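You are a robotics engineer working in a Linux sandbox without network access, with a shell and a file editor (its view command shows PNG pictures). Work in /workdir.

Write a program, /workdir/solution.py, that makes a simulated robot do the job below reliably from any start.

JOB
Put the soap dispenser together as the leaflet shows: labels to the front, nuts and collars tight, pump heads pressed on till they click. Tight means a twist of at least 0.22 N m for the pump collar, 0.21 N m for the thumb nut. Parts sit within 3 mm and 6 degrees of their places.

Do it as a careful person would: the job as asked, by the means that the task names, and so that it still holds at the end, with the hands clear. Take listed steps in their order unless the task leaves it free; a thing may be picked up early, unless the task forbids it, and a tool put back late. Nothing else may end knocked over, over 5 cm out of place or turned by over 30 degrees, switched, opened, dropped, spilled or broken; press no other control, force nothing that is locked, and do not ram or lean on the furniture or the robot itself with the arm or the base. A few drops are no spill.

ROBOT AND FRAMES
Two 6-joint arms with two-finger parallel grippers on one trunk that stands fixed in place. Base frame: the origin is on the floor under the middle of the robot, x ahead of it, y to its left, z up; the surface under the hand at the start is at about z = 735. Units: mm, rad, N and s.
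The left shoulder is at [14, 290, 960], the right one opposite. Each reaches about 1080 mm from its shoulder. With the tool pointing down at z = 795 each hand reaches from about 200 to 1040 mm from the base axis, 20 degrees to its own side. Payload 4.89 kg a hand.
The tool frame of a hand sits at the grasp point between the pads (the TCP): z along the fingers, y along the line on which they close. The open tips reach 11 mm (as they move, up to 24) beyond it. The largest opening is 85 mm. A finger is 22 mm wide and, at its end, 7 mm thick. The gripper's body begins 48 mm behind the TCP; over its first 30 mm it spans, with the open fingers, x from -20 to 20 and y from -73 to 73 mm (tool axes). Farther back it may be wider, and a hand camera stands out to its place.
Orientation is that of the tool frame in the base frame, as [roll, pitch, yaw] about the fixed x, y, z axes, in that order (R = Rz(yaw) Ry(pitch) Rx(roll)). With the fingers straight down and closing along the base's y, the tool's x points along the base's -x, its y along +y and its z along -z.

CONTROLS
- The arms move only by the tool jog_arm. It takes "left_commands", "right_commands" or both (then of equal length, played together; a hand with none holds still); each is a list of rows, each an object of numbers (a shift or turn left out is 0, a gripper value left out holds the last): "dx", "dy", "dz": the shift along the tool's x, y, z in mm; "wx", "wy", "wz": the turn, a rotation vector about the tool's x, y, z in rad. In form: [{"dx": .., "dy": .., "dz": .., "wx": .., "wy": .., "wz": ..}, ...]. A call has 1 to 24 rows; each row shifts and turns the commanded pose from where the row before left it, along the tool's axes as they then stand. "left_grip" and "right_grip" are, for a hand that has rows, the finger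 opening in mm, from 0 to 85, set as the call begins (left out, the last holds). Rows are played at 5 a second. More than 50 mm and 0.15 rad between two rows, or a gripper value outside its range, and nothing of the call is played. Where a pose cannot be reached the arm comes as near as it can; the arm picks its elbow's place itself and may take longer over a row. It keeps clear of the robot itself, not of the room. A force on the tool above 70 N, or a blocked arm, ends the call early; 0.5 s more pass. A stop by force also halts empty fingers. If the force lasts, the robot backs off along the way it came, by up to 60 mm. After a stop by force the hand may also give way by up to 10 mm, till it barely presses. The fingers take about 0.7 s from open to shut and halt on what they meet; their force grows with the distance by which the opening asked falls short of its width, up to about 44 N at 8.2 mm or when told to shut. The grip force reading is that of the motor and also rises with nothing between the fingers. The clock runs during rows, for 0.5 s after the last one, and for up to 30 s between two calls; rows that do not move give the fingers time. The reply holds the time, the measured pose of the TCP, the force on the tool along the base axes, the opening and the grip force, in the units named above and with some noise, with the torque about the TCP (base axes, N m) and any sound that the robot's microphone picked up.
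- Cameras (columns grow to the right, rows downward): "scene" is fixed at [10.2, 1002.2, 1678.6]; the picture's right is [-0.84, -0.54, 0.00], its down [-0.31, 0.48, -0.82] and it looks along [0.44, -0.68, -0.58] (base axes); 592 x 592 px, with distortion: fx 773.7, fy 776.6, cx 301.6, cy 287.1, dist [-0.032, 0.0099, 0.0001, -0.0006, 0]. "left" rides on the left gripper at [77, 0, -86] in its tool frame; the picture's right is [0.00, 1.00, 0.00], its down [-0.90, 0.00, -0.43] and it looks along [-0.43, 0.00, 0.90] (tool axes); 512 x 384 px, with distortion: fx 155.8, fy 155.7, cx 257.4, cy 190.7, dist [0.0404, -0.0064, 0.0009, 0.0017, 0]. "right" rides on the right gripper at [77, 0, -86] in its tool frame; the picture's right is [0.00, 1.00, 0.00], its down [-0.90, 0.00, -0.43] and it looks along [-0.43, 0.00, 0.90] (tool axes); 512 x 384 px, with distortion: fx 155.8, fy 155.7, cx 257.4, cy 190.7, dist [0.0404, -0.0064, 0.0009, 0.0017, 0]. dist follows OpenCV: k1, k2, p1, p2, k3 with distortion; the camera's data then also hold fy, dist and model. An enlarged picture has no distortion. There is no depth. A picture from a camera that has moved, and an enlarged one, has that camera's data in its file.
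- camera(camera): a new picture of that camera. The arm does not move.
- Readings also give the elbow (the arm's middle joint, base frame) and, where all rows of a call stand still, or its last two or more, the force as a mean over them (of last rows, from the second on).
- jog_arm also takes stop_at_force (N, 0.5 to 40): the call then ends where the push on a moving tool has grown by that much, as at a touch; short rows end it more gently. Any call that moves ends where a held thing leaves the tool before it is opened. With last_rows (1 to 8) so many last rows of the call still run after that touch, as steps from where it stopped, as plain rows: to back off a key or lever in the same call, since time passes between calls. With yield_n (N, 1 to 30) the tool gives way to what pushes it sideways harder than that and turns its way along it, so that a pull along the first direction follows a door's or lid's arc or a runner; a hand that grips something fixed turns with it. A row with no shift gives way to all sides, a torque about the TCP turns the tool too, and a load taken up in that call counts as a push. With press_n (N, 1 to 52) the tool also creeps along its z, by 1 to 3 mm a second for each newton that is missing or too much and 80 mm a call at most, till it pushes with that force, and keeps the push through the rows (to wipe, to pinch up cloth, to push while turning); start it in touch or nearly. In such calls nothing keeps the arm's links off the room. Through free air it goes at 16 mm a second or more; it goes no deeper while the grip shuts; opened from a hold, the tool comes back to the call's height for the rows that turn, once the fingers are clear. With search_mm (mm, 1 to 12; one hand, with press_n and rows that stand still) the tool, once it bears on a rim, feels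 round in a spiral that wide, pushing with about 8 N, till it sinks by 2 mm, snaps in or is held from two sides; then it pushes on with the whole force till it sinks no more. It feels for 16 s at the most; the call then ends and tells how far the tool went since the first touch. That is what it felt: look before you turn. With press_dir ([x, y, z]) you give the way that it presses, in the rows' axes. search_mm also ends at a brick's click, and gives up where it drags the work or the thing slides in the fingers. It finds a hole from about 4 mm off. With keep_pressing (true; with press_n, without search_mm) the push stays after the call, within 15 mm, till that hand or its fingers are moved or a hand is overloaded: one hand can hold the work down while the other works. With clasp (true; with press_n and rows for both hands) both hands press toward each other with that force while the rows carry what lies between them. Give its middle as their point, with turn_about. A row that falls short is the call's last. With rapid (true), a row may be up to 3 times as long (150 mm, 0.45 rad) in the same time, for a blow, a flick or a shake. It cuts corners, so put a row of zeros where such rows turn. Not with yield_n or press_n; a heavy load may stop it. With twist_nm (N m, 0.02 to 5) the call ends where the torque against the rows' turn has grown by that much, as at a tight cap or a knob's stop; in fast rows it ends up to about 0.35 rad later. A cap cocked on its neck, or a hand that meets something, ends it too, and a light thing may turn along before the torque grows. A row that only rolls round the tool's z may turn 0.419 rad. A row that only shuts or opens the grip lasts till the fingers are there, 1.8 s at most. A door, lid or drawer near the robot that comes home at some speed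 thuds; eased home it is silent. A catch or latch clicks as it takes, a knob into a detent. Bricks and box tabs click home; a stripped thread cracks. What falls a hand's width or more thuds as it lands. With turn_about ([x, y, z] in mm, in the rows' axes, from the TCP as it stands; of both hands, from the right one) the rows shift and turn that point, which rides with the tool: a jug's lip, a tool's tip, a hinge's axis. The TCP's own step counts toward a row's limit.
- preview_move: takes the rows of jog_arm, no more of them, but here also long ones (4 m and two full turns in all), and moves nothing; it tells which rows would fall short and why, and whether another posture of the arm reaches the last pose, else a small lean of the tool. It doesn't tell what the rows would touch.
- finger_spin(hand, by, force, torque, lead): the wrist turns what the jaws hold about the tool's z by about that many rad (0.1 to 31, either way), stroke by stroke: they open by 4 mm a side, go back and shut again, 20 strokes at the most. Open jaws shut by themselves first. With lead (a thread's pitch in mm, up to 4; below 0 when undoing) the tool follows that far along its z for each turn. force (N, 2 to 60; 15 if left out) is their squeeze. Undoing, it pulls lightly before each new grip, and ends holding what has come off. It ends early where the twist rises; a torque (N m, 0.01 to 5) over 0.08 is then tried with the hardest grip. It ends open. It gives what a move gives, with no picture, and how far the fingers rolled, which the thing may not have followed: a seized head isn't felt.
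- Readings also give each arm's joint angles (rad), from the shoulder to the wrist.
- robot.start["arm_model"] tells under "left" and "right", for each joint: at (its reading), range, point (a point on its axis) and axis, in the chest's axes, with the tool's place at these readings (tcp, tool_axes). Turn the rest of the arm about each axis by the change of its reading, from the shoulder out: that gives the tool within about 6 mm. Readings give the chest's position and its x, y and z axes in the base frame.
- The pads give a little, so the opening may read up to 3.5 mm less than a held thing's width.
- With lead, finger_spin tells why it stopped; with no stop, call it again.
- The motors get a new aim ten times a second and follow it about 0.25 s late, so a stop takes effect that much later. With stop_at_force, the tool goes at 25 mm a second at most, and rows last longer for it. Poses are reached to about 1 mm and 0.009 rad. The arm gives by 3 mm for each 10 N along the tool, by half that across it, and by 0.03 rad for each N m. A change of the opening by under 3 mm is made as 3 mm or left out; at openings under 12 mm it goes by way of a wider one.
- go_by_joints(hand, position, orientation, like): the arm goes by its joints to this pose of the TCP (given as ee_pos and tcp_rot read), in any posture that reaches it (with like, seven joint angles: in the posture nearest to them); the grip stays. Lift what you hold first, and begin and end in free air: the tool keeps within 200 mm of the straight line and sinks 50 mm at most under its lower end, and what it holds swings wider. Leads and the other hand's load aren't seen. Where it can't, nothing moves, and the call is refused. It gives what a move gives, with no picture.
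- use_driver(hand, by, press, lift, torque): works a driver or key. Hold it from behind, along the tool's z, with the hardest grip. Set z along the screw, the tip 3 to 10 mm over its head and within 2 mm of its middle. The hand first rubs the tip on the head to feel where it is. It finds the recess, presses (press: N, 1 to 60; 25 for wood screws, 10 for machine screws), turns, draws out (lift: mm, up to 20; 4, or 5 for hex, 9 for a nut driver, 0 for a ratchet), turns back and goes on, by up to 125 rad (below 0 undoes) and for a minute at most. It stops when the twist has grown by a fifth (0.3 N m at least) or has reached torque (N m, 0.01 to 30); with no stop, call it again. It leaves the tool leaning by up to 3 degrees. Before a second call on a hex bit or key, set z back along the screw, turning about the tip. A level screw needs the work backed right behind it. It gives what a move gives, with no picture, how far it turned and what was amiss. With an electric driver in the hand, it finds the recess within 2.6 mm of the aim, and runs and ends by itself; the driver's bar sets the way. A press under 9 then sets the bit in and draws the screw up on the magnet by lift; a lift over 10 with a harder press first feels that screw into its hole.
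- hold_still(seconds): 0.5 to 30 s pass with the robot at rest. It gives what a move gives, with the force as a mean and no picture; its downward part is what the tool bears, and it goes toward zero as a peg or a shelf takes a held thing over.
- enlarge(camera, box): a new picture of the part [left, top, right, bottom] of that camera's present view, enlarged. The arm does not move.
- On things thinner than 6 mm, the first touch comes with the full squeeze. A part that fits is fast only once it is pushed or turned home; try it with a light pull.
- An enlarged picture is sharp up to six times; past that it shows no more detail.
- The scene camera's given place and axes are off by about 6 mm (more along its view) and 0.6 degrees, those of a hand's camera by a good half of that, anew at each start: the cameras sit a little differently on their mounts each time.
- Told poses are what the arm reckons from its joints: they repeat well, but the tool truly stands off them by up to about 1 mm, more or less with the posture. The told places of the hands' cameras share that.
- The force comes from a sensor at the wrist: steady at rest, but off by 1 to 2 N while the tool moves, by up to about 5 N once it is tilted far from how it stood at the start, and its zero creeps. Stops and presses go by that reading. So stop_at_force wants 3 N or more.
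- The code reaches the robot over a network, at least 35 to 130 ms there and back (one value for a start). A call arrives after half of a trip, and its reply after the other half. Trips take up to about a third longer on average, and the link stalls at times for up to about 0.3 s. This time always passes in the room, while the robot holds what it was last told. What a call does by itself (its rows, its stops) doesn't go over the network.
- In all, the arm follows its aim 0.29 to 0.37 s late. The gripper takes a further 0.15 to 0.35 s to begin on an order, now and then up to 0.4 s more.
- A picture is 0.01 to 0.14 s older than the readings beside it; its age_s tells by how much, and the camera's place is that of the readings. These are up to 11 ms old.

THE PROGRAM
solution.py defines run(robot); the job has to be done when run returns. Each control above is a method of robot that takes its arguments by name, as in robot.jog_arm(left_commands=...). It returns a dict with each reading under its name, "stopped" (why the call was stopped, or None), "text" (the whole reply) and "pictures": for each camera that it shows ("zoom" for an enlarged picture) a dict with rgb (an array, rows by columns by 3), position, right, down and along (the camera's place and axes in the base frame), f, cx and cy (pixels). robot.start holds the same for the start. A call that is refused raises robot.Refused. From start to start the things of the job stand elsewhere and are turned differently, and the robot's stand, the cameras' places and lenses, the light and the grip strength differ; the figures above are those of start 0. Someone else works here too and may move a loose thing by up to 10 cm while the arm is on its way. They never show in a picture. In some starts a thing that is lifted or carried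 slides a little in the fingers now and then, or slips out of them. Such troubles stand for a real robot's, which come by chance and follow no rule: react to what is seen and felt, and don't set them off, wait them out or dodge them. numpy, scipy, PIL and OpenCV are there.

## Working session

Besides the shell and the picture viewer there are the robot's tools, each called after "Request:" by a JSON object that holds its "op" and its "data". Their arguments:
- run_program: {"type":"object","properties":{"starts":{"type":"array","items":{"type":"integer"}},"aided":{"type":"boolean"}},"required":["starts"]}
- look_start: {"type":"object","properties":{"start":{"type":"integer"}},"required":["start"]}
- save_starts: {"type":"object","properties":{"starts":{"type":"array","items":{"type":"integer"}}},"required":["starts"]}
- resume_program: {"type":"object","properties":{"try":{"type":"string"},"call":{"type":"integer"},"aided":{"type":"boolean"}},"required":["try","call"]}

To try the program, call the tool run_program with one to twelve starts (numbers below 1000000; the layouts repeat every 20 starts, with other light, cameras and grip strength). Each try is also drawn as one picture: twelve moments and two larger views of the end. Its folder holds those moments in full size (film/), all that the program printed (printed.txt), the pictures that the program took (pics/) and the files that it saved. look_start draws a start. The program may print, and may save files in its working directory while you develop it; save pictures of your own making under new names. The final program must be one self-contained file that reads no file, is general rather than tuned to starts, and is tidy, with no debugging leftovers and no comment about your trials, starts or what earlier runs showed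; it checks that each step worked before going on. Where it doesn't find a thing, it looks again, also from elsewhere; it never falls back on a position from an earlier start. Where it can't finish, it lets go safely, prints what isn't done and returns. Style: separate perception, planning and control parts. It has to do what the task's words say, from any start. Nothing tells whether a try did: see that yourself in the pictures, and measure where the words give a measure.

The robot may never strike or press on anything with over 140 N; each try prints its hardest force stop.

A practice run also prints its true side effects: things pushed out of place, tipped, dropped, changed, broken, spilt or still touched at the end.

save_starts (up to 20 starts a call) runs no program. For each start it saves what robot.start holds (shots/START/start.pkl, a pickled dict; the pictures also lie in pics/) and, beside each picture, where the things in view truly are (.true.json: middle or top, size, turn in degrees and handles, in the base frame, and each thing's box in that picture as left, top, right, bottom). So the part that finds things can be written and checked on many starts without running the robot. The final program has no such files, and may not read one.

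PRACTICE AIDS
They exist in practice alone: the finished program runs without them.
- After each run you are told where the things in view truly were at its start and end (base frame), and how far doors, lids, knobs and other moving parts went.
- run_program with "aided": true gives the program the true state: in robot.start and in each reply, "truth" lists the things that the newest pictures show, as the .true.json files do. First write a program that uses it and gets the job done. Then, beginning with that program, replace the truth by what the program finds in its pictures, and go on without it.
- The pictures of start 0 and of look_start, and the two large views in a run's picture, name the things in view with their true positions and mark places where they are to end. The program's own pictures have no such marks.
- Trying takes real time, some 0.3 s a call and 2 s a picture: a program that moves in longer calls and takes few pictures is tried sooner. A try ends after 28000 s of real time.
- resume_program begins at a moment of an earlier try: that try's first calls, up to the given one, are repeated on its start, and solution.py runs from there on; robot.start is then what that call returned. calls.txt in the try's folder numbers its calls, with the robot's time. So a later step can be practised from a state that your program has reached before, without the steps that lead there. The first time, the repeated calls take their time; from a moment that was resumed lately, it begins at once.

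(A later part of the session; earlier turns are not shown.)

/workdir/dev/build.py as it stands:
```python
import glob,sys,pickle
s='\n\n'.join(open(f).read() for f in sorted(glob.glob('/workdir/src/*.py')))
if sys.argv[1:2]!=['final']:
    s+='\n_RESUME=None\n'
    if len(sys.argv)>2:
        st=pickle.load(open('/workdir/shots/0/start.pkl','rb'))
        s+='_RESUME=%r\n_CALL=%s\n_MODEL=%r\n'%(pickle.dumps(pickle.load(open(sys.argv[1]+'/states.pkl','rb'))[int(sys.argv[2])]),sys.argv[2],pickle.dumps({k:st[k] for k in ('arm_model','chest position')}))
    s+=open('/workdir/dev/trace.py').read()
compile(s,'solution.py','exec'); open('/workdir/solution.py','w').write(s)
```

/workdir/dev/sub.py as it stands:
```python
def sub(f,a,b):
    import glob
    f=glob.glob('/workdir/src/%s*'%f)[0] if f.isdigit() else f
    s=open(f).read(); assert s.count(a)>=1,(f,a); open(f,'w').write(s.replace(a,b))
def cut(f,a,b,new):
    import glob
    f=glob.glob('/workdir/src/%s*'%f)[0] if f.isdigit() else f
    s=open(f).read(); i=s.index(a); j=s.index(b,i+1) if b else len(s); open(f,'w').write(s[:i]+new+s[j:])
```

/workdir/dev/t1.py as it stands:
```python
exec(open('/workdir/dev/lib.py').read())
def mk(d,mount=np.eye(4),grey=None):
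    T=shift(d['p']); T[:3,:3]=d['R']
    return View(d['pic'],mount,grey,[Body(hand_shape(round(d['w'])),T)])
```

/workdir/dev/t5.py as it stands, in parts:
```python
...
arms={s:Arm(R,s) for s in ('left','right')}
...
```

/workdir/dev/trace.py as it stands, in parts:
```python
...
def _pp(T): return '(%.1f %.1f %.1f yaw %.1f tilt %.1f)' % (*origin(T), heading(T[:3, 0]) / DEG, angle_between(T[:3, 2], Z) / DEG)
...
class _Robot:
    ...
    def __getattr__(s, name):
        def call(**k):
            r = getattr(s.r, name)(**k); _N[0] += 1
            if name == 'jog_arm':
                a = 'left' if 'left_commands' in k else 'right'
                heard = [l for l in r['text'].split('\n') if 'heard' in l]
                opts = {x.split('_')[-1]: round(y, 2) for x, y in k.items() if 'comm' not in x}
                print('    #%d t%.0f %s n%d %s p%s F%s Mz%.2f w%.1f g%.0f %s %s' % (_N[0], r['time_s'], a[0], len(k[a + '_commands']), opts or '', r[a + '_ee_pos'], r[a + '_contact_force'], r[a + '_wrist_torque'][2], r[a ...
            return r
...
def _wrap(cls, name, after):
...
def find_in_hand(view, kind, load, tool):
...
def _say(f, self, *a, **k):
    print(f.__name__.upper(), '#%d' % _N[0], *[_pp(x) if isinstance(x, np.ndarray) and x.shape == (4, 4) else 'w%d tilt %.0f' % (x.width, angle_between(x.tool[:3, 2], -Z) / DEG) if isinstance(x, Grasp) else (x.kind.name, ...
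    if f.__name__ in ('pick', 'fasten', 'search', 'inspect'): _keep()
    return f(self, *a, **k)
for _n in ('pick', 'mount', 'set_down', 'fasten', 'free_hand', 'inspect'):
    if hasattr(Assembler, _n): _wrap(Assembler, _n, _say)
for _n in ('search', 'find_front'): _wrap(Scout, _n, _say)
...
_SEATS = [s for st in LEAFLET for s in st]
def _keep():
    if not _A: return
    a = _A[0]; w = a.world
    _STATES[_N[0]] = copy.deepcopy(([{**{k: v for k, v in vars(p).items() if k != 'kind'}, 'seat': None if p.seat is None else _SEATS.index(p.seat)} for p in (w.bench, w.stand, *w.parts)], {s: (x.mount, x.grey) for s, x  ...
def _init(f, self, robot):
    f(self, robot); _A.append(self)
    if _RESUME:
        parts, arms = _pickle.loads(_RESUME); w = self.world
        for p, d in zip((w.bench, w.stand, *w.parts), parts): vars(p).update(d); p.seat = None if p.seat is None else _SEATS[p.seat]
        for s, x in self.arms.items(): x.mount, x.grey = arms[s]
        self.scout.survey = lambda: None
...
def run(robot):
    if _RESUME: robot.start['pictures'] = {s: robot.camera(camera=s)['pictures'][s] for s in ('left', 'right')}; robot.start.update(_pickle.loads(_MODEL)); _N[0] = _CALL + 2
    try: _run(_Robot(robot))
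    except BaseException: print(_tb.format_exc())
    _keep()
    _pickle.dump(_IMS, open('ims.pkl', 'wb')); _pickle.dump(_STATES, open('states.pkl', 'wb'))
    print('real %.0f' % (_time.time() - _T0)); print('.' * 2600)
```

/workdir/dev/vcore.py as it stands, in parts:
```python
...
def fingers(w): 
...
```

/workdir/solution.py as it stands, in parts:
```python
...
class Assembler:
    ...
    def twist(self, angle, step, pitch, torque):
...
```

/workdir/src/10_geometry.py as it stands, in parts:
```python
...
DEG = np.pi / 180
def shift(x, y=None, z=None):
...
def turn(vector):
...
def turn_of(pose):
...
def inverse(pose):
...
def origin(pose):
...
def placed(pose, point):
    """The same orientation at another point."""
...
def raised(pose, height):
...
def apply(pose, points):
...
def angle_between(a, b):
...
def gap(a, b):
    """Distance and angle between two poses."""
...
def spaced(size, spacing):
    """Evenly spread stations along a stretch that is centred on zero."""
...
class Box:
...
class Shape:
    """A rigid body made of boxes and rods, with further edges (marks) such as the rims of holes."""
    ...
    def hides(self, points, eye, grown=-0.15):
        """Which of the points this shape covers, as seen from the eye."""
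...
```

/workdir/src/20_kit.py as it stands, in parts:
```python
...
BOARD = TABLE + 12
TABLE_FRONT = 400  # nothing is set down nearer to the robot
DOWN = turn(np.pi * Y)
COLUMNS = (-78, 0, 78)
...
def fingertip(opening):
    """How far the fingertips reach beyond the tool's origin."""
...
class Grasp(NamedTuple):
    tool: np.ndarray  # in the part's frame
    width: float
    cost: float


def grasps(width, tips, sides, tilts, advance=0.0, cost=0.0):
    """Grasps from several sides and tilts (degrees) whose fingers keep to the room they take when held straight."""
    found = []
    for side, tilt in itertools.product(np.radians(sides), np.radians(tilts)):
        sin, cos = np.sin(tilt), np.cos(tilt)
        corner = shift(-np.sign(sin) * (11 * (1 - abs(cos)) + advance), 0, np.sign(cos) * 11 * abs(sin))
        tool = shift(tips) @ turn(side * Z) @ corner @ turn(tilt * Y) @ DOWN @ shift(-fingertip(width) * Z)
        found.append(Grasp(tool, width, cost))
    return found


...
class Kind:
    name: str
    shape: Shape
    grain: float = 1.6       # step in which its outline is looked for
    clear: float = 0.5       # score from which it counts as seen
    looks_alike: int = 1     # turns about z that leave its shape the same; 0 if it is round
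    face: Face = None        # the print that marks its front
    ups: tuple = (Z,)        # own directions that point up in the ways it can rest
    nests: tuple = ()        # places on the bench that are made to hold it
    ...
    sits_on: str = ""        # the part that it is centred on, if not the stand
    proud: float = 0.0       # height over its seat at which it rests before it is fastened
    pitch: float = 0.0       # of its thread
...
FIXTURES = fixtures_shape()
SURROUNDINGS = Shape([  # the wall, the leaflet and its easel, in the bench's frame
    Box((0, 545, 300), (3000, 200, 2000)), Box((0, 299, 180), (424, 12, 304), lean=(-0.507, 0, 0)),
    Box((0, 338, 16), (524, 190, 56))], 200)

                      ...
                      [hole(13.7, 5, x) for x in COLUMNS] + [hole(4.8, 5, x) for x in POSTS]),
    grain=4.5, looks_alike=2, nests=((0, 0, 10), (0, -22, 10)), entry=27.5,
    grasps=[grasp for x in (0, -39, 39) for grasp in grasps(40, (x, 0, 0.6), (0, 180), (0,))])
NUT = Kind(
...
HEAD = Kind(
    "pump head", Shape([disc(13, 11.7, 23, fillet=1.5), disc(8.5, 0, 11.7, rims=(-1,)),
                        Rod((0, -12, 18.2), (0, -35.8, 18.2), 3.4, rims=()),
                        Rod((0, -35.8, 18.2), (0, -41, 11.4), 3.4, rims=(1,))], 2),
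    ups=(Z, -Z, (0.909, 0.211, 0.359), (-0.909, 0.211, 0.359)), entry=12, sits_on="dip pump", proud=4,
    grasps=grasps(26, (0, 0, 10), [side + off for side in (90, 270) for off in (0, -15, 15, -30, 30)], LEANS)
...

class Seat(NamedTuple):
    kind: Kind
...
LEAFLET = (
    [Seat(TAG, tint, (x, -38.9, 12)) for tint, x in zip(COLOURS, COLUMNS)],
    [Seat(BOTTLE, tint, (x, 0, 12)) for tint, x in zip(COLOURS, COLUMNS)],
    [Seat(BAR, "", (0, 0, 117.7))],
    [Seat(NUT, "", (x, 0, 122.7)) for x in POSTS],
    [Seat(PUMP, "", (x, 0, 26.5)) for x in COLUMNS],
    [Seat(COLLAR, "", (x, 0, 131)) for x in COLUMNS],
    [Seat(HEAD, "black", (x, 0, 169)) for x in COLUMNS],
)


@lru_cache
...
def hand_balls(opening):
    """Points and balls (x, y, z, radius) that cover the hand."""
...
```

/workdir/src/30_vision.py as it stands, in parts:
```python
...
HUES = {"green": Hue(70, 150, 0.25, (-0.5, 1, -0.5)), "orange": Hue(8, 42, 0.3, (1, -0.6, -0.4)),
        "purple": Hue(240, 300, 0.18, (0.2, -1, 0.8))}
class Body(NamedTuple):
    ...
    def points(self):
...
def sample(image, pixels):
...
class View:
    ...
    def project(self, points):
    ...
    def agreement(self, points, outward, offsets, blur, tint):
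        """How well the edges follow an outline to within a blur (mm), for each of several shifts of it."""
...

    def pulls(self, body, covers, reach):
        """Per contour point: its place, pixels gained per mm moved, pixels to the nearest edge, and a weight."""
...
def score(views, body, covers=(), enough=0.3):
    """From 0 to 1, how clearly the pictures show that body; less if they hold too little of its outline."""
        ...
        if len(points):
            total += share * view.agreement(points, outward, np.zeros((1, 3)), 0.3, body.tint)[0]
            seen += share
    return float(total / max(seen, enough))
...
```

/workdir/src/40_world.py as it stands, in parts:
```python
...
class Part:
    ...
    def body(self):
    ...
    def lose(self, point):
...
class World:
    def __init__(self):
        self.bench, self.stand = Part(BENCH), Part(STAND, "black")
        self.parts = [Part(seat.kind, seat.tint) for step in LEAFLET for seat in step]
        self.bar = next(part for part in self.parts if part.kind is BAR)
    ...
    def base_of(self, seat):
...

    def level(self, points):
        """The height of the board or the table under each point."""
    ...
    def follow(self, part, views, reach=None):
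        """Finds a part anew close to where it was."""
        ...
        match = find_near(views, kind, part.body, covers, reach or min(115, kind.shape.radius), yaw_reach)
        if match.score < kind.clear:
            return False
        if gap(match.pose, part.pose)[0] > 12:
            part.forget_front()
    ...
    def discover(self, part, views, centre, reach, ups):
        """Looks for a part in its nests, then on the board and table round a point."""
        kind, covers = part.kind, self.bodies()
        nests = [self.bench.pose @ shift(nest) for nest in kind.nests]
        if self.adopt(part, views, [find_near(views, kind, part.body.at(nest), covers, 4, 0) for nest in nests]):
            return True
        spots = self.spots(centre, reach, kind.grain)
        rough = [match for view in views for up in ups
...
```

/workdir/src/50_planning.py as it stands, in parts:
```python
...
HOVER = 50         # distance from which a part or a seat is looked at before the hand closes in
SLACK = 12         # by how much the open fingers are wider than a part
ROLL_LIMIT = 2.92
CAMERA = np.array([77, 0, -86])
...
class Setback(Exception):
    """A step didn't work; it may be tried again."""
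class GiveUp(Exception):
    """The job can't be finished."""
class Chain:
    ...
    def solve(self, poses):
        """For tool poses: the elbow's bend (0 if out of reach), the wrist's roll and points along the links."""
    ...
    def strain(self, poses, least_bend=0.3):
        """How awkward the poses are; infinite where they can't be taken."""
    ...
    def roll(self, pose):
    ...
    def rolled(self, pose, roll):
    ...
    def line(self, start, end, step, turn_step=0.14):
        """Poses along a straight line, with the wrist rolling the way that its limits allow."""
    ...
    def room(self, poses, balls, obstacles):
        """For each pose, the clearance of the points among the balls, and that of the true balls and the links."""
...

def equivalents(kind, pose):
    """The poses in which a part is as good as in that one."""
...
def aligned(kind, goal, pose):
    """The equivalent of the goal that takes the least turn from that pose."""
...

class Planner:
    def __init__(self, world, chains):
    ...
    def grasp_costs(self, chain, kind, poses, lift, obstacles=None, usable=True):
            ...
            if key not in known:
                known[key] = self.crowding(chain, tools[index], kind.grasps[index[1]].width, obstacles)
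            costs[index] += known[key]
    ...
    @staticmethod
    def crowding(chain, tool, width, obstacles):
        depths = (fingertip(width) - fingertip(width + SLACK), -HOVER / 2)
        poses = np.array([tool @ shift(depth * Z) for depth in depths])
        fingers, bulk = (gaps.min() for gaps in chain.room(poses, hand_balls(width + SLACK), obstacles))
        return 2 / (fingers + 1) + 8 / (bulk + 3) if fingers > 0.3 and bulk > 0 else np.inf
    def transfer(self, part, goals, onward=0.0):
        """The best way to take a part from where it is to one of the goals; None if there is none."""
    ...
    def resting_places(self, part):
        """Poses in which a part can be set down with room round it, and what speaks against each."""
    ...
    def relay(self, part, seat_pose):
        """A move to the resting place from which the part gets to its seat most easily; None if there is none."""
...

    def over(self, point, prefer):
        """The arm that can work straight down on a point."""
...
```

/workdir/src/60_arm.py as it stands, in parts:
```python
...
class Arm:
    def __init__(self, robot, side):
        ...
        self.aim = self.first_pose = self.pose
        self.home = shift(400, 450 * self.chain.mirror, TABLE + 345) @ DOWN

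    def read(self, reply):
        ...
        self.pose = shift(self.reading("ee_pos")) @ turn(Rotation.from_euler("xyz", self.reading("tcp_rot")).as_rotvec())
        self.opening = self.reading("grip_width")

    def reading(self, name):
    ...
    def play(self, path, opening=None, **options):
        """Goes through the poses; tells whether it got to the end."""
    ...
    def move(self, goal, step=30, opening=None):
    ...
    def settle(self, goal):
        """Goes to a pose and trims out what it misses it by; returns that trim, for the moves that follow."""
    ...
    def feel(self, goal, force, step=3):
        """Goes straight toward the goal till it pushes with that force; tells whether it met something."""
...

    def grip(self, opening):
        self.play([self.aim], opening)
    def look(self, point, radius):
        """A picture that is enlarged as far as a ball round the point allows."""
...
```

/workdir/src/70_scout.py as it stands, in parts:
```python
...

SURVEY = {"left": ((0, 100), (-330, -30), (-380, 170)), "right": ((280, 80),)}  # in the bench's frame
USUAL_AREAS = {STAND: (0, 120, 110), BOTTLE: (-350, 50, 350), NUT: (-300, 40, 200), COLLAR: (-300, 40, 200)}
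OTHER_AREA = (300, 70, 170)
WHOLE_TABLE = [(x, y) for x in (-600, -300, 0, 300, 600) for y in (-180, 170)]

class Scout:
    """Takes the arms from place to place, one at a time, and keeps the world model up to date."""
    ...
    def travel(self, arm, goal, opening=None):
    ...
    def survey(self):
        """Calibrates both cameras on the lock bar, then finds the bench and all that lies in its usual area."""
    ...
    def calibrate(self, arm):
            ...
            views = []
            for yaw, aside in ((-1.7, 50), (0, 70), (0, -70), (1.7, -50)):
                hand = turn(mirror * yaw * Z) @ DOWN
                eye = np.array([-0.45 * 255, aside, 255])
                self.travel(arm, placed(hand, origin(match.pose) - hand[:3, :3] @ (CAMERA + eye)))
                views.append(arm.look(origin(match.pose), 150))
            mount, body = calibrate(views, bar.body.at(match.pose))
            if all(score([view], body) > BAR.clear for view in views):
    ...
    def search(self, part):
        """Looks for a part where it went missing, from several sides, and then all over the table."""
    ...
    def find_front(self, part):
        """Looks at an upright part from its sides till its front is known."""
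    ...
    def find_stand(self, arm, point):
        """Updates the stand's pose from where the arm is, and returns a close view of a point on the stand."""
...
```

View /workdir/viz/a.png

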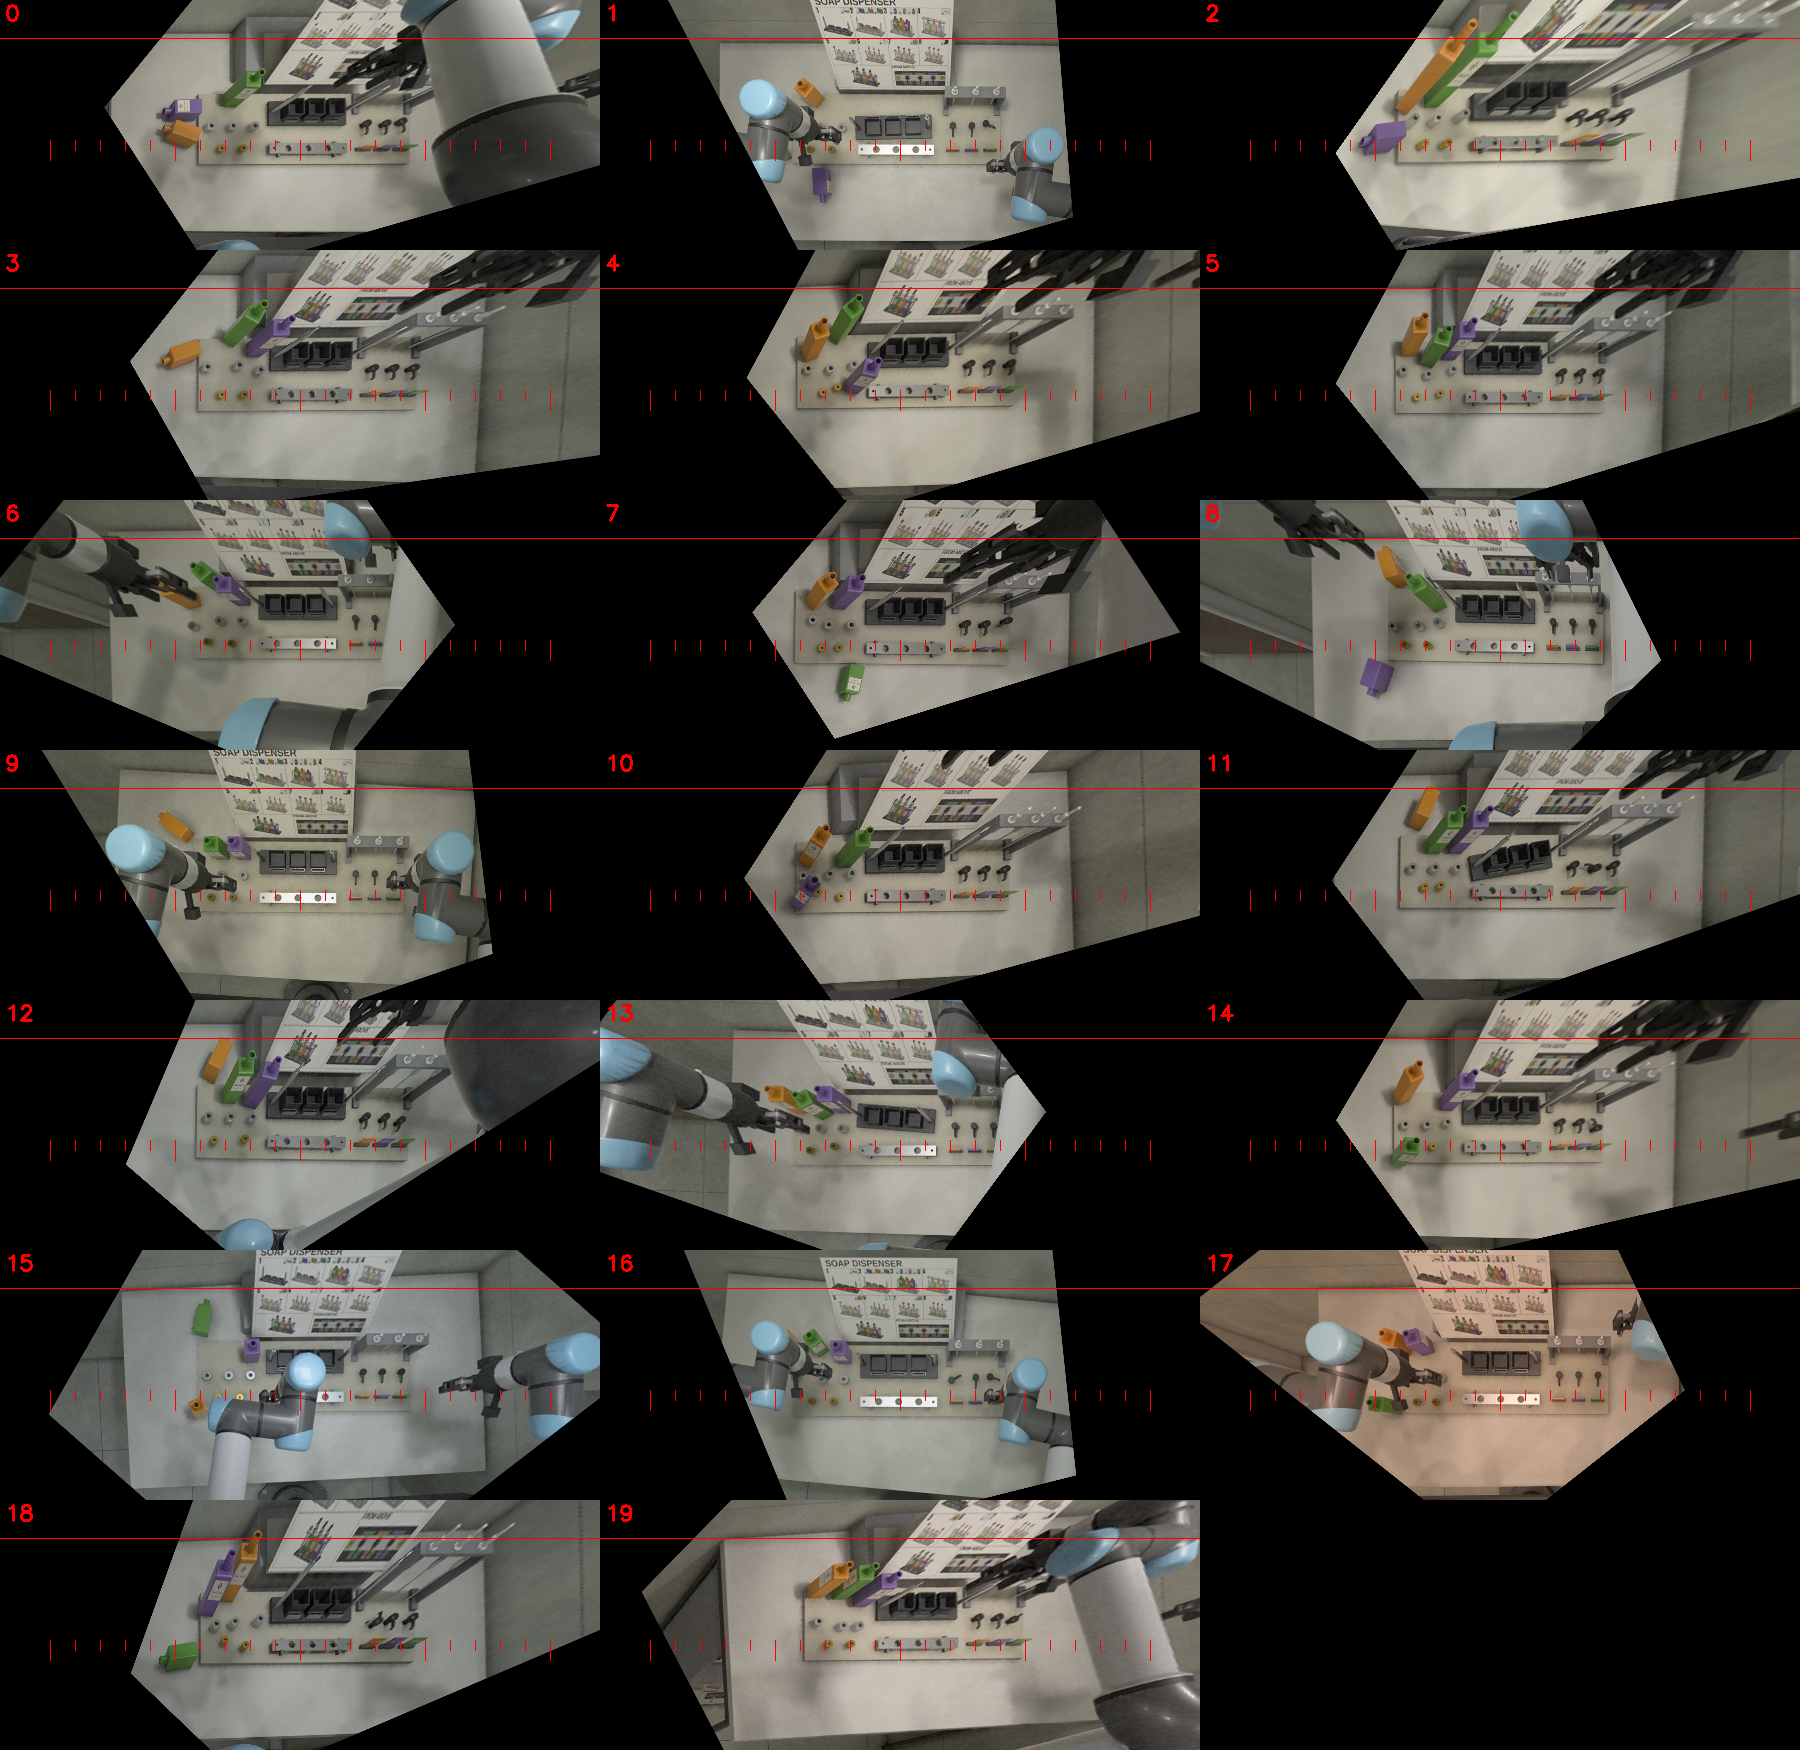

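```bash
cd /workdir && cat > /tmp/e.py <<'E'
exec(open('/workdir/dev/sub.py').read())
# kit
sub('20','''SURROUNDINGS = Shape([  # the wall, the leaflet and its easel, in the bench's frame
    Box((0, 545, 300), (3000, 200, 2000)), Box((0, 299, 180), (424, 12, 304), lean=(-0.507, 0, 0)),
    Box((0, 338, 16), (524, 190, 56))], 200)''','''SURROUNDINGS = Shape([  # the two walls, the leaflet and its easel, in the bench's frame
    Box((0, 545, 300), (3000, 200, 2000)), Box((760, 0, 300), (200, 3000, 2000)),
    Box((0, 299, 180), (424, 12, 304), lean=(-0.507, 0, 0)), Box((0, 338, 16), (524, 190, 56))], 200)''')
sub('20','''    width: float
    cost: float


def grasps(width, tips, sides, tilts, advance=0.0, cost=0.0):''','''    width: float
    cost: float
    aside: float      # how far the closing fingers draw the part along the tool's y

    @property
    def opening(self):
        return self.width + 2 * abs(self.aside) + SLACK


def grasps(width, tips, sides, tilts, advance=0.0, cost=0.0, aside=0.0):''')
sub('20','''        found.append(Grasp(tool, width, cost))''','''        found.append(Grasp(tool @ shift(aside * Y), width, cost + abs(aside) / 4, aside))''')
sub('20','''DOWN = turn(np.pi * Y)''','''SLACK = 12         # by how much the open fingers are wider than a part
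DOWN = turn(np.pi * Y)''')
sub('20','''nests=((0, 0, 10), (0, -22, 10)), entry=27.5,
    grasps=[grasp for x in (0, -39, 39) for grasp in grasps(40, (x, 0, 0.6), (0, 180), (0,))])''','''nests=((0, 0, 10),), entry=27.5,
    grasps=[grasp for x, aside in ((0, 0), (-39, 0), (39, 0), (0, -15), (0, 15))
            for grasp in grasps(40, (x, 0, 0.6), (0, 180), (0,), aside=aside)])''')
sub('20','''    proud: float = 0.0 ''','''    push: float = 6.0        # N with which it is put in
    proud: float = 0.0 ''')
sub('20','entry=12, sits_on="dip pump", proud=4,','entry=12, sits_on="dip pump", push=15, proud=4,')
sub('50','''SLACK = 12         # by how much the open fingers are wider than a part
''','')
sub('50','kind.grasps[index[1]].width, obstacles)','kind.grasps[index[1]], obstacles)')
sub('50','''    def crowding(chain, tool, width, obstacles):
        depths = (fingertip(width) - fingertip(width + SLACK), -HOVER / 2)''','''    def crowding(chain, tool, grasp, obstacles):
        depths = (fingertip(grasp.opening - SLACK) - fingertip(grasp.opening), -HOVER / 2)''')
sub('50','hand_balls(width + SLACK)','hand_balls(grasp.opening)')
sub('60','shift(400, 450 * self.chain.mirror','shift(400, 400 * self.chain.mirror')
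# vision
sub('30','''    def pulls(self, body, covers, reach):''','''    def fills(self, body, points, outward):
        """How well a body's colour stays within its outline: from -1 to 1."""
        back, beyond = inverse(body.pose), points + 2 * outward
        rim = ~body.shape.hides(apply(back, 2 * beyond - origin(self.pose)), apply(back, origin(self.pose)))
        tinted = self.tinted(body.tint).astype(np.float32)
        inside, outside = (sample(tinted, self.project(spots)[None])[0] for spots in (points - 2 * outward, beyond))
        return float((inside - 2 * inside * outside) @ rim / max(rim.sum(), 1))

    def pulls(self, body, covers, reach):''')
sub('30','''            total += share * view.agreement(points, outward, np.zeros((1, 3)), 0.3, body.tint)[0]
''','''            edges = view.agreement(points, outward, np.zeros((1, 3)), 0.3, body.tint)[0]
            total += share * (0.6 * edges + 0.4 * view.fills(body, points, outward) if body.tint in HUES else edges)
''')
# world
sub('40','''        nests = [self.bench.pose @ shift(nest) for nest in kind.nests]
        if self''','''        nests = [self.bench.pose @ shift(nest) for nest in kind.nests]
        if part.lost_at is not None:
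            nests += [raised(self.seat_pose(seat), kind.proud) for seat in SEATS if seat.kind is kind]
        if self''')
sub('40','"""Looks for a part in its nests, then','"""Looks for a part in its nests and seats, then')
sub('40','for step in LEAFLET for seat in step]','for seat in SEATS]')
sub('20','''    [Seat(HEAD, "black", (x, 0, 169)) for x in COLUMNS],
)
''','''    [Seat(HEAD, "black", (x, 0, 169)) for x in COLUMNS],
)
SEATS = [seat for step in LEAFLET for seat in step]
''')
sub('40','''        if match.score < kind.clear:
            return False
        if gap(match.pose, part.pose)[0] > 12:''','''        distance = gap(match.pose, part.pose)[0]
        if match.score < kind.clear * (0.7 if distance < 4 else 1):
            return False
        if distance > 12:''')
# scout
sub('70','''            for yaw, aside in ((-1.7, 50), (0, 70), (0, -70), (1.7, -50)):
                hand = turn(mirror * yaw * Z) @ DOWN
                eye = np.array([-0.45 * 255, aside, 255])
                self.travel(arm, placed(hand, origin(match.pose) - hand[:3, :3] @ (CAMERA + eye)))
                views.append(arm.look(origin(match.pose), 150))
''','''            for yaw, seen_at, radius in CALIBRATION_VIEWS:
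                hand = turn(mirror * yaw * Z) @ DOWN
                self.travel(arm, placed(hand, origin(match.pose) - hand[:3, :3] @ seen_at))
                views.append(arm.look(origin(match.pose), radius))
''')
sub('70','''SURVEY = {''','''CALIBRATION_VIEWS = (  # the hand's yaw, the bar's place in the tool's frame, and how much of it is looked at
    (-1.7, (-38, 50, 170), 150), (0, (-38, 70, 170), 150), (0, (-38, -70, 170), 150), (1.7, (-38, -50, 170), 150),
    (np.pi, (0, 0, 95), 70), (0, (0, 0, 95), 70))
SURVEY = {''')
sub('70','for x in (-600, -300, 0, 300, 600)','for x in (-540, -280, -20, 240, 480)')
E
python3 /tmp/e.py && cat > src/80_job.py <<'E'
# =============================================================================
# Control: handling the parts
# =============================================================================

SQUEEZE = 10  # asking for that much less than a part's width gives the full grip
STROKE = 2.8  # the wrist rolls that far to either side when it screws
NUDGES = [np.zeros(3)] * 2 + [radius * np.array([np.cos(angle), np.sin(angle), 0])
                              for radius, step in ((0.9, 1.0), (1.8, 0.6)) for angle in spaced(2 * np.pi, step)]


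class Fitter:
    """Picks, places and fastens single parts."""

    def __init__(self, scout):
        self.scout, self.world, self.planner = scout, scout.world, scout.planner
        self.arm = scout.arms["left"]  # the one that worked last

    def bring(self, parts, seat):
        """Takes the handiest of the parts to the seat or, if no single grasp does, to a resting place on the way."""
        upright = [part for part in parts if part.pose[2, 2] > 0.9]
        for part in upright:
            self.scout.find_front(part)
        seat_pose = self.world.seat_pose(seat)
        for part in upright:
            if plan := self.planner.transfer(part, equivalents(seat.kind, seat_pose)):
                self.pick(part, plan)
                return self.mount(seat, plan.goal)
        for part in parts:
            if plan := self.planner.relay(part, seat_pose):
                self.pick(part, plan)
                return self.set_down(plan.goal)
        parts[0].lose(parts[0].body.middle)
        raise Setback(f"there is no room to take the {parts[0]}")

    def look_at(self, part, reach=None):
        """Updates a part's pose from where the hand is."""
        if not self.world.follow(part, [self.arm.look(part.body.middle, 1.3 * part.kind.shape.radius)], reach):
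            part.lose(part.body.middle)
            raise Setback(f"the {part} isn't where it should be")

    def pick(self, part, plan):
        arm = self.arm = self.scout.arms[plan.side]
        grasp, planned = plan.grasp, part.pose @ plan.grasp.tool
        self.scout.travel(arm, planned @ shift(-HOVER * Z), grasp.opening)
        self.look_at(part)
        tool = part.pose @ grasp.tool
        distance, angle = gap(planned, tool)
        if distance > 5 or angle > 0.15:
            raise Setback(f"the {part} has moved")
        self.close_in(tool, grasp, part)
        missed = origin(inverse(arm.pose) @ tool) * (1, 0, 1)
        arm.part, arm.grasp, arm.hold = part, grasp, shift(missed + grasp.aside * Y) @ inverse(grasp.tool)
        arm.move(raised(arm.aim, part.kind.entry + 15), 15)

    def close_in(self, tool, grasp, part):
        """Goes from the hover to the part and grips it."""
        arm = self.arm
        trim = arm.settle(tool @ shift(-(HOVER - 10) * Z))
        if not arm.feel(trim @ tool, 8, 5) or gap(arm.pose, tool)[0] < 2:
            arm.grip(grasp.width - SQUEEZE)
            if -4.5 < arm.opening - grasp.width < 3:
                return
            arm.grip(grasp.opening)
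        arm.move(tool @ shift(-HOVER * Z))
        raise Setback(f"the fingers didn't get hold of the {part}")

    def check_hold(self):
        """Looks whether the part has slid in the fingers."""
        arm = self.arm
        load = arm.load
        match = find_in_hand(arm.look(load.middle, load.shape.radius + 8), arm.part.kind, load, arm.pose)
        distance, angle = gap(match.pose, load.pose)
        if match.score > arm.part.kind.clear and (distance > 1.5 or angle > 2 * DEG):
            arm.hold = inverse(arm.pose) @ match.pose

    def mount(self, seat, goal):
        """Puts the held part onto its seat and lets go of it."""
        arm, world, part, kind = self.arm, self.world, self.arm.part, seat.kind
        for _ in range(4):
            hover = raised(goal, kind.entry + HOVER) @ inverse(arm.hold)
            self.scout.travel(arm, hover)
            self.check_hold()
            view = self.scout.find_stand(arm, origin(goal) + kind.entry * Z)
            if view and world.base_of(seat):
                world.follow(world.base_of(seat), [view], 2)
            goal = aligned(kind, world.seat_pose(seat), goal)
            distance, angle = gap(hover, raised(goal, kind.entry + HOVER) @ inverse(arm.hold))
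            if view and distance < 8 and angle < 0.1 and self.insert(goal @ inverse(arm.hold)):
                break
        else:
            raise Setback(f"the {part} doesn't go in")
        self.release(raised(goal, kind.proud))
        if not world.rests_on(part, seat):
            raise Setback(f"the {part} doesn't sit right")

    def insert(self, seated):
        """Lowers the held part, trying a little to the sides if it catches; tells whether it went in."""
        arm, kind = self.arm, self.arm.part.kind
        arm.move(raised(seated, kind.entry + HOVER))
        height = kind.entry + 3
        trim = arm.settle(raised(seated, height))
        for index, nudge in enumerate(NUDGES):
            aim = shift(nudge) @ trim @ seated
            if index:
                arm.play([raised(arm.aim, 2), raised(aim, height + 2)])
            arm.feel(raised(aim, kind.proud - kind.push / 3), kind.push + (3 if index else 0))
            height = arm.pose[2, 3] - seated[2, 3]
            if height < kind.proud + 3:
                return True
        arm.move(raised(seated, kind.entry + HOVER), 15)
        return False

    def set_down(self, goal):
        arm, kind = self.arm, self.arm.part.kind
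        self.scout.travel(arm, raised(goal, kind.entry + 25) @ inverse(arm.hold))
        self.check_hold()
        tool = goal @ inverse(arm.hold)
        arm.move(raised(tool, kind.entry + 25))
        trim = arm.settle(raised(tool, kind.entry + 3))
        arm.feel(trim @ raised(tool, -4), 4)
        self.release(goal)

    def release(self, expected):
        """Lets go, backs away and looks where the part has come to rest."""
        arm = self.arm
        part, arm.part = arm.part, None
        part.pose = expected
        arm.play([raised(arm.aim, arm.pose[2, 3] - arm.aim[2, 3])], arm.grasp.width + SLACK)
        arm.grip(arm.grasp.width + SLACK)
        arm.move(arm.aim @ shift(-HOVER * Z), 20)
        self.look_at(part, 8)

    def free_hand(self):
        """Sets down what the hand still holds."""
        if self.arm.part:
            self.set_down(self.planner.refuge(self.arm.side, self.arm.part, self.arm.grasp, self.arm.hold))

    def fasten(self, part):
        if part.kind.pitch:
            self.screw(part)
        elif part.kind.proud:
            self.press(part)

    def screw(self, part):
        """Turns a nut or collar down its thread, stroke by stroke, till it is tight."""
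        kind, grasp = part.kind, part.kind.grasps[0]
        arm = self.arm = self.scout.arms[self.planner.over(origin(part.pose @ grasp.tool), self.arm.side)]

        def wound_back():
            return arm.chain.rolled(placed(DOWN, origin(part.pose @ grasp.tool)), STROKE * arm.chain.mirror)

        self.scout.travel(arm, raised(wound_back(), HOVER), grasp.opening)
        self.confirm(part)
        self.close_in(wound_back(), grasp, part)
        floor, tight = self.world.seat_pose(part.seat)[2, 3], False
        for _ in range(int(1.2 * kind.proud / kind.pitch) + 6):
            start, height = arm.aim, part.pose[2, 3] - floor
            tight = self.stroke(kind, height)
            advance = min((STROKE - arm.chain.mirror * arm.chain.roll(arm.aim)) * kind.pitch / (2 * np.pi), height)
            part.pose = raised(part.pose, -advance)
            arm.grip(grasp.opening)
            if tight:
                break
            arm.follow(arm.chain.line(arm.aim, raised(start, -advance), 30, 0.14))
            arm.grip(grasp.width - SQUEEZE)
        arm.grip(grasp.opening)
        arm.move(raised(arm.aim, HOVER))
        if not tight:
            raise Setback(f"the {part} doesn't get tight")
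        print("   final height", part.pose[2, 3] - floor)
        part.pose = raised(part.pose, floor - part.pose[2, 3])
        self.confirm(part)

    def stroke(self, kind, height):
        """Turns as far as the wrist goes, slowly near the thread's end; tells whether the part got tight."""
        arm, lead = self.arm, kind.pitch / (2 * np.pi)
        end_near = 2 * STROKE - (height - 1.5) / lead
        while (left := STROKE + arm.chain.mirror * arm.chain.roll(arm.aim)) > 0.05:
            quick = left - end_near > 0.4
            angle = min(left, left - end_near if quick else 2.4)
            if arm.twist(angle, 0.4 if quick else 0.1, lead, 0.2) and arm.torque < kind.torque / 2:
                continue
            torques = [arm.torque]
            while len(torques) < (12 if max(torques) > kind.torque / 2 else 3) and (
                    STROKE + arm.chain.mirror * arm.chain.roll(arm.aim) > 0):
                arm.twist(0.05, 0.05, lead, 1)
                torques.append(arm.torque)
                if min(torques[-2:]) > 1.4 * kind.torque:
                    return True
            if len(torques) == 12 and sorted(torques)[-3] > 1.1 * kind.torque:
                return True
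        return False

    def confirm(self, part):
        """Makes sure that a mounted part is right under the hand."""
        before = part.pose
        view = self.scout.find_stand(self.arm, part.body.middle)
        if not view or not self.world.follow(part, [view], 4) or gap(before, part.pose)[0] > 4:
            raise Setback(f"the {part} isn't where it should be")

    def press(self, part):
        """Presses a pump head down with the shut fingers till it clicks."""
        top = (0, 0, part.kind.shape.points[:, 2].max() + fingertip(0))
        arm = self.arm = self.scout.arms[self.planner.over(apply(part.pose, top), self.arm.side)]
        upright = arm.chain.rolled(placed(DOWN, apply(part.pose, top)), arm.chain.roll(arm.aim))
        self.scout.travel(arm, raised(upright, HOVER), 50)
        self.confirm(part)
        arm.grip(0)
        tool = placed(upright, apply(part.pose, top))
        trim = arm.settle(raised(tool, 10))
        arm.feel(trim @ raised(tool, -8), 10, 2)
        heard = "snap" in arm.reply["text"]
        while not heard and arm.reading("contact_force")[2] < 52 and tool[2, 3] - arm.aim[2, 3] < 40:
            arm.play([raised(arm.aim, -1.5), raised(arm.aim, -3)])
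            heard = "snap" in arm.reply["text"]
        arm.move(raised(arm.pose, 5), 5)
        arm.move(raised(tool, HOVER), opening=50)
        if not heard:
            raise Setback(f"the {part} doesn't click")
        part.pose = raised(part.pose, self.world.seat_pose(part.seat)[2, 3] - part.pose[2, 3])
        self.confirm(part)


# =============================================================================
# Control: the job
# =============================================================================

PATIENCE = 16  # setbacks that one step of the leaflet may have


class Assembler:
    def __init__(self, robot):
        self.scout = Scout(robot)
        self.world, self.fitter = self.scout.world, Fitter(self.scout)
        self.done = set()

    def assemble(self):
        self.scout.survey()
        for step in LEAFLET:
            self.carry_out(step)

    def carry_out(self, step):
        """Fills the seats of one step, coming back later to any that gives trouble."""
        waiting = [seat for seat in step if seat not in self.done]
        for _ in range(PATIENCE):
            try:
                self.fitter.free_hand()
                while waiting:
                    self.fill(waiting[0])
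                    self.done.add(waiting.pop(0))
                return
            except Setback as setback:
                print(f"Trying again: {setback}.")
                waiting.append(waiting.pop(0))
        raise GiveUp(f"the {waiting[0].kind.name} doesn't go on")

    def fill(self, seat):
        for _ in range(6):
            parts = self.world.parts_for(seat)
            for part in parts:
                if part.pose is None:
                    self.scout.search(part)
            parts.sort(key=lambda part: gap(part.pose, self.world.seat_pose(seat))[0])
            if parts[0].seat or self.world.rests_on(parts[0], seat):
                parts[0].seat = seat
                return self.fitter.fasten(parts[0])
            self.fitter.bring(parts, seat)
        raise Setback(f"the {seat.kind.name} can't be turned the right way")

    def withdraw(self):
        for arm in (self.fitter.arm, *self.scout.arms.values()):
            self.scout.travel(arm, arm.home)


def run(robot):
    assembler = Assembler(robot)
    try:
        assembler.assemble()
    except (GiveUp, Setback, robot.Refused) as reason:
        print(f"Giving up: {reason}.")
    assembler.withdraw()
E
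cat > /tmp/e.py <<'E'
exec(open('/workdir/dev/sub.py').read())
sub('40','''    def level(self, points):''','''    def parts_for(self, seat):
        return [part for part in self.parts
                if (part.kind, part.tint) == (seat.kind, seat.tint) and part.seat in (None, seat)]

    def rests_on(self, part, seat):
        """Whether a part lies on the seat, the right way round and ready to be fastened."""
        distance, angle = gap(part.pose, raised(aligned(part.kind, self.seat_pose(seat), part.pose), part.kind.proud))
        return part.front_known and distance < 4 and angle < 4 * DEG

    def level(self, points):''')
s=open('/workdir/src/50_planning.py').read(); i=s.index('def equivalents'); j=s.index('class Planner'); blk=s[i:j]
sub('50',blk,''); sub('20','class Seat(NamedTuple):',blk+'class Seat(NamedTuple):')
sub('50','''    def over(self, point, prefer):''','''    def refuge(self, side, part, grasp, hold):
        """Where a part can be set down as it is held."""
        chain, obstacles = self.chains[side], self.world.obstacles(part)
        places, costs = self.resting_places(part)
        tools = places @ inverse(hold)
        costs = costs + np.maximum(chain.strain(tools), chain.strain(raised(tools, part.kind.entry + HOVER)))
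        for index in np.argsort(costs)[:np.isfinite(costs).sum()]:
            if np.isfinite(self.crowding(chain, tools[index], grasp, obstacles)):
                return places[index]
        raise GiveUp(f"there is no place for the {part}")

    def over(self, point, prefer):''')
sub('60','''    def grip(self, opening):''','''    def twist(self, angle, step, lead, torque):
        """Screws the hand forward (lead: mm a radian) till the torque grows by that much; tells whether it never did."""
        count = int(np.ceil(angle / step - 1e-6))
        advance = turn(angle / count * Z) @ shift(angle / count * lead * Z)
        return self.play([self.aim @ np.linalg.matrix_power(advance, index + 1) for index in range(count)], twist_nm=torque)

    def grip(self, opening):''')
sub('60','''        self.opening = self.reading("grip_width")
''','''        self.opening, self.torque = self.reading("grip_width"), self.reading("wrist_torque")[2]
''')
T='/workdir/dev/trace.py'
sub(T,"""for _n in ('pick', 'mount', 'set_down', 'fasten', 'free_hand', 'inspect'):
    if hasattr(Assembler, _n): _wrap(Assembler, _n, _say)""","""for _n in ('pick', 'mount', 'set_down', 'screw', 'press', 'inspect'):
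    if hasattr(Fitter, _n): _wrap(Fitter, _n, _say)
def _play(f, self, path, *a, **k):
    r = f(self, path, *a, **k)
    if r and gap(self.pose, self.aim)[0] > 5 and self.reading('contact_force')[2] < 8: print('  SHORT', _pp(self.aim), _pp(self.pose), self.reply['text'][:400].replace('\\n', ' | '), self.reading('joint angles'))
    return r
_wrap(Arm, 'play', _play)
_cal = calibrate; _CAL = []
def calibrate(views, body):
    _CAL.append(([dict(rgb=v.rgb, focal=v.focal, centre=v.centre, pose=v.pose.copy(), grey=v.grey, tool=v.blinds[0].pose) for v in views], body.pose))
    m, b = _cal(views, body); print('  calib', origin(m), turn_of(m) / DEG, _pp(b.pose), [round(score([v], b), 2) for v in views]); _pickle.dump(_CAL, open('cal.pkl', 'wb'))
    return m, b""")
sub(T,"'w%d tilt %.0f' % (x.width, angle_between(x.tool[:3, 2], -Z) / DEG) if isinstance(x, Grasp)","'%s w%d tilt %.0f' % (x.side, x.grasp.width, angle_between(x.grasp.tool[:3, 2], -Z) / DEG) if isinstance(x, Transfer)")
sub(T,"('pick', 'fasten', 'search', 'inspect'): _keep()","('pick', 'screw', 'press', 'search', 'inspect'): _keep()")
sub(T,"for s, x in a.arms.items()}))","for s, x in a.arms.items()}, [_SEATS.index(s) for s in a.done]))")
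sub(T,"parts, arms = _pickle.loads(_RESUME); w = self.world","parts, arms, done = _pickle.loads(_RESUME); w = self.world; self.done = {_SEATS[i] for i in done}")
sub(T,"a.arms.items()","a.scout.arms.items()"); sub(T,"self.arms.items()","self.scout.arms.items()")
sub(T,"('STOP ' + r['stopped'][:60])","('STOP ' + r['stopped'].split('): ')[-1][:50])")
sub(T,"print('.' * 2600)","print('.' * 2600)")
E
python3 /tmp/e.py && python3 dev/build.py && cat dev/t5.py && cat > /tmp/t.py <<'E'
exec(open('/workdir/dev/t1.py').read())
st=pickle.load(open('/workdir/shots/14/start.pkl','rb'))
class R: start=st
s=Scout(R)
for x,y,yaw in ((652,133,-88),(624,84,-93),(576,71,-93),(518,-78,-90)):
    s.world.bench.pose=shift(x,y,BOARD)@turn(yaw*DEG*Z)
    a=s.arms['right']
    print(a.chain.room(np.array([a.home]),hand_balls(85),s.world.obstacles()), a.chain.solve(a.home)[2][:,1])
E
python3 /tmp/t.py
```

```text
exec(open('/workdir/dev/t1.py').read())
W={**pickle.load(open('dev/w1.pkl','rb')),**pickle.load(open('dev/w2.pkl','rb'))}
st=pickle.load(open('shots/0/start.pkl','rb'))
class R: start=st
arms={s:Arm(R,s) for s in ('left','right')}
for s,a in arms.items(): print(vars(a.chain),a.chain.solve(a.pose)[:2],st[s+'_joint angles'])
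for s in map(int,sys.argv[1:]):
    w=World()
    for p,T in zip((w.bench,w.stand,*w.parts),W[s]): p.pose=T
    pl=Planner(w,{k:a.chain for k,a in arms.items()}); print(s)
    for seat in itertools.chain(*LEAFLET):
        S=w.seat_pose(seat)
        p=min([p for p in w.parts if (p.kind,p.tint)==seat[:2] and not p.seat],key=lambda p:gap(p.pose,S)[0]); line='  %s:'%p
        for _ in range(3):
            t=time.time(); d=pl.transfer(p,equivalents(p.kind,S)) if p.pose[2,2]>.9 else None; r=d or pl.relay(p,S)
            if not r: line+=' NONE'; break
            a=arms[r.side]; A=p.pose@r.grasp.tool; B=r.goal@r.grasp.tool
            a.part,a.hold=p,inverse(r.grasp.tool)
            try: rt=pl.route(r.side,raised(A,p.kind.entry+15),raised(B,p.kind.entry+50),a.balls(r.grasp.width),w.obstacles(p),35); rt='%d rows z%.0f'%(len(rt),max(x[2,3] for x in rt))
            except Setback: rt='NOROUTE'
            line+=' [%s %s w%d tilt %.0f/%.0f roll %.1f/%.1f cost %.1f %s %.1fs]'%('direct' if d else 'relay'+pp(r.goal),r.side,r.grasp.width,angle_between(A[:3,2],-Z)/DEG,angle_between(B[:3,2],-Z)/DEG,a.chain.roll(A),a.chain.roll(B),r.cost,rt,time.time()-t)
            p.pose=r.goal
            if d: break
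        print(line); p.pose=S; p.seat=seat
(array([79.77]), array([-21.16])) [-366.13 -492.2  -465.7  -439.21]
(array([108.44]), array([-4.43])) [-366.13 -492.2  -465.7  -439.21]
(array([123.94]), array([11.06])) [-366.13 -492.2  -465.7  -439.21]
(array([282.]), array([175.8])) [-366.13 -492.2  -465.7  -439.21]
```

```bash
cd /workdir && python3 - <<'E'
exec(open('/workdir/dev/sub.py').read())
sub('60','shift(400, 400 * self.chain.mirror','shift(330, 345 * self.chain.mirror')
E
python3 /tmp/t.py; python3 dev/t5.py 101 | cut -c1-200 | head -10; python3 dev/build.py
```

```text
(array([137.18]), array([20.08])) [-322.44 -452.97 -435.31 -417.64]
(array([159.7]), array([31.69])) [-322.44 -452.97 -435.31 -417.64]
(array([175.2]), array([47.19])) [-322.44 -452.97 -435.31 -417.64]
(array([334.66]), array([215.03])) [-322.44 -452.97 -435.31 -417.64]
{'base': array([ 60. , 420. , 959.9]), 'mirror': np.float64(1.0), 'upper': np.float64(424.9838270010829), 'fore': np.float64(392.018088097654), 'offset': np.float64(-134.03277999999997), 'wrist': np.f
{'base': array([  60. , -420. ,  959.9]), 'mirror': np.float64(-1.0), 'upper': np.float64(424.99206161195957), 'fore': np.float64(391.9064389697505), 'offset': np.float64(133.92404), 'wrist': np.float
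101
  green name tag: [direct right w46 tilt 0/0 roll -0.1/-2.9 cost 2.0 32 rows z962 0.1s]
  orange name tag: [direct left w46 tilt 0/0 roll -2.5/0.4 cost 1.9 30 rows z942 0.1s]
  purple name tag: [direct right w46 tilt 0/0 roll 0.0/-2.7 cost 2.3 31 rows z942 0.1s]
  green bottle: [relay(615.3 483.2 735.0 | yaw 120.0 tilt 0.0) left w54 tilt 55/35 roll 1.0/0.2 cost 6.5 23 rows z900 2.4s] [direct left w24 tilt 0/0 roll -0.9/-0.6 cost 1.0 23 rows z1053 0.2s]
  orange bottle: [direct left w24 tilt 0/0 roll 0.9/-1.2 cost 1.0 24 rows z1033 0.1s]
  purple bottle: [relay(525.3 258.2 735.0 | yaw 150.0 tilt 0.0) right w54 tilt 55/35 roll -2.4/-0.2 cost 6.1 23 rows z900 2.2s] [direct left w24 tilt 0/0 roll -0.2/-1.0 cost 0.9 15 rows z1053 0.2s]
  lock bar: [direct right w40 tilt 0/0 roll -1.1/-1.2 cost 5.8 9 rows z965 0.0s]
```

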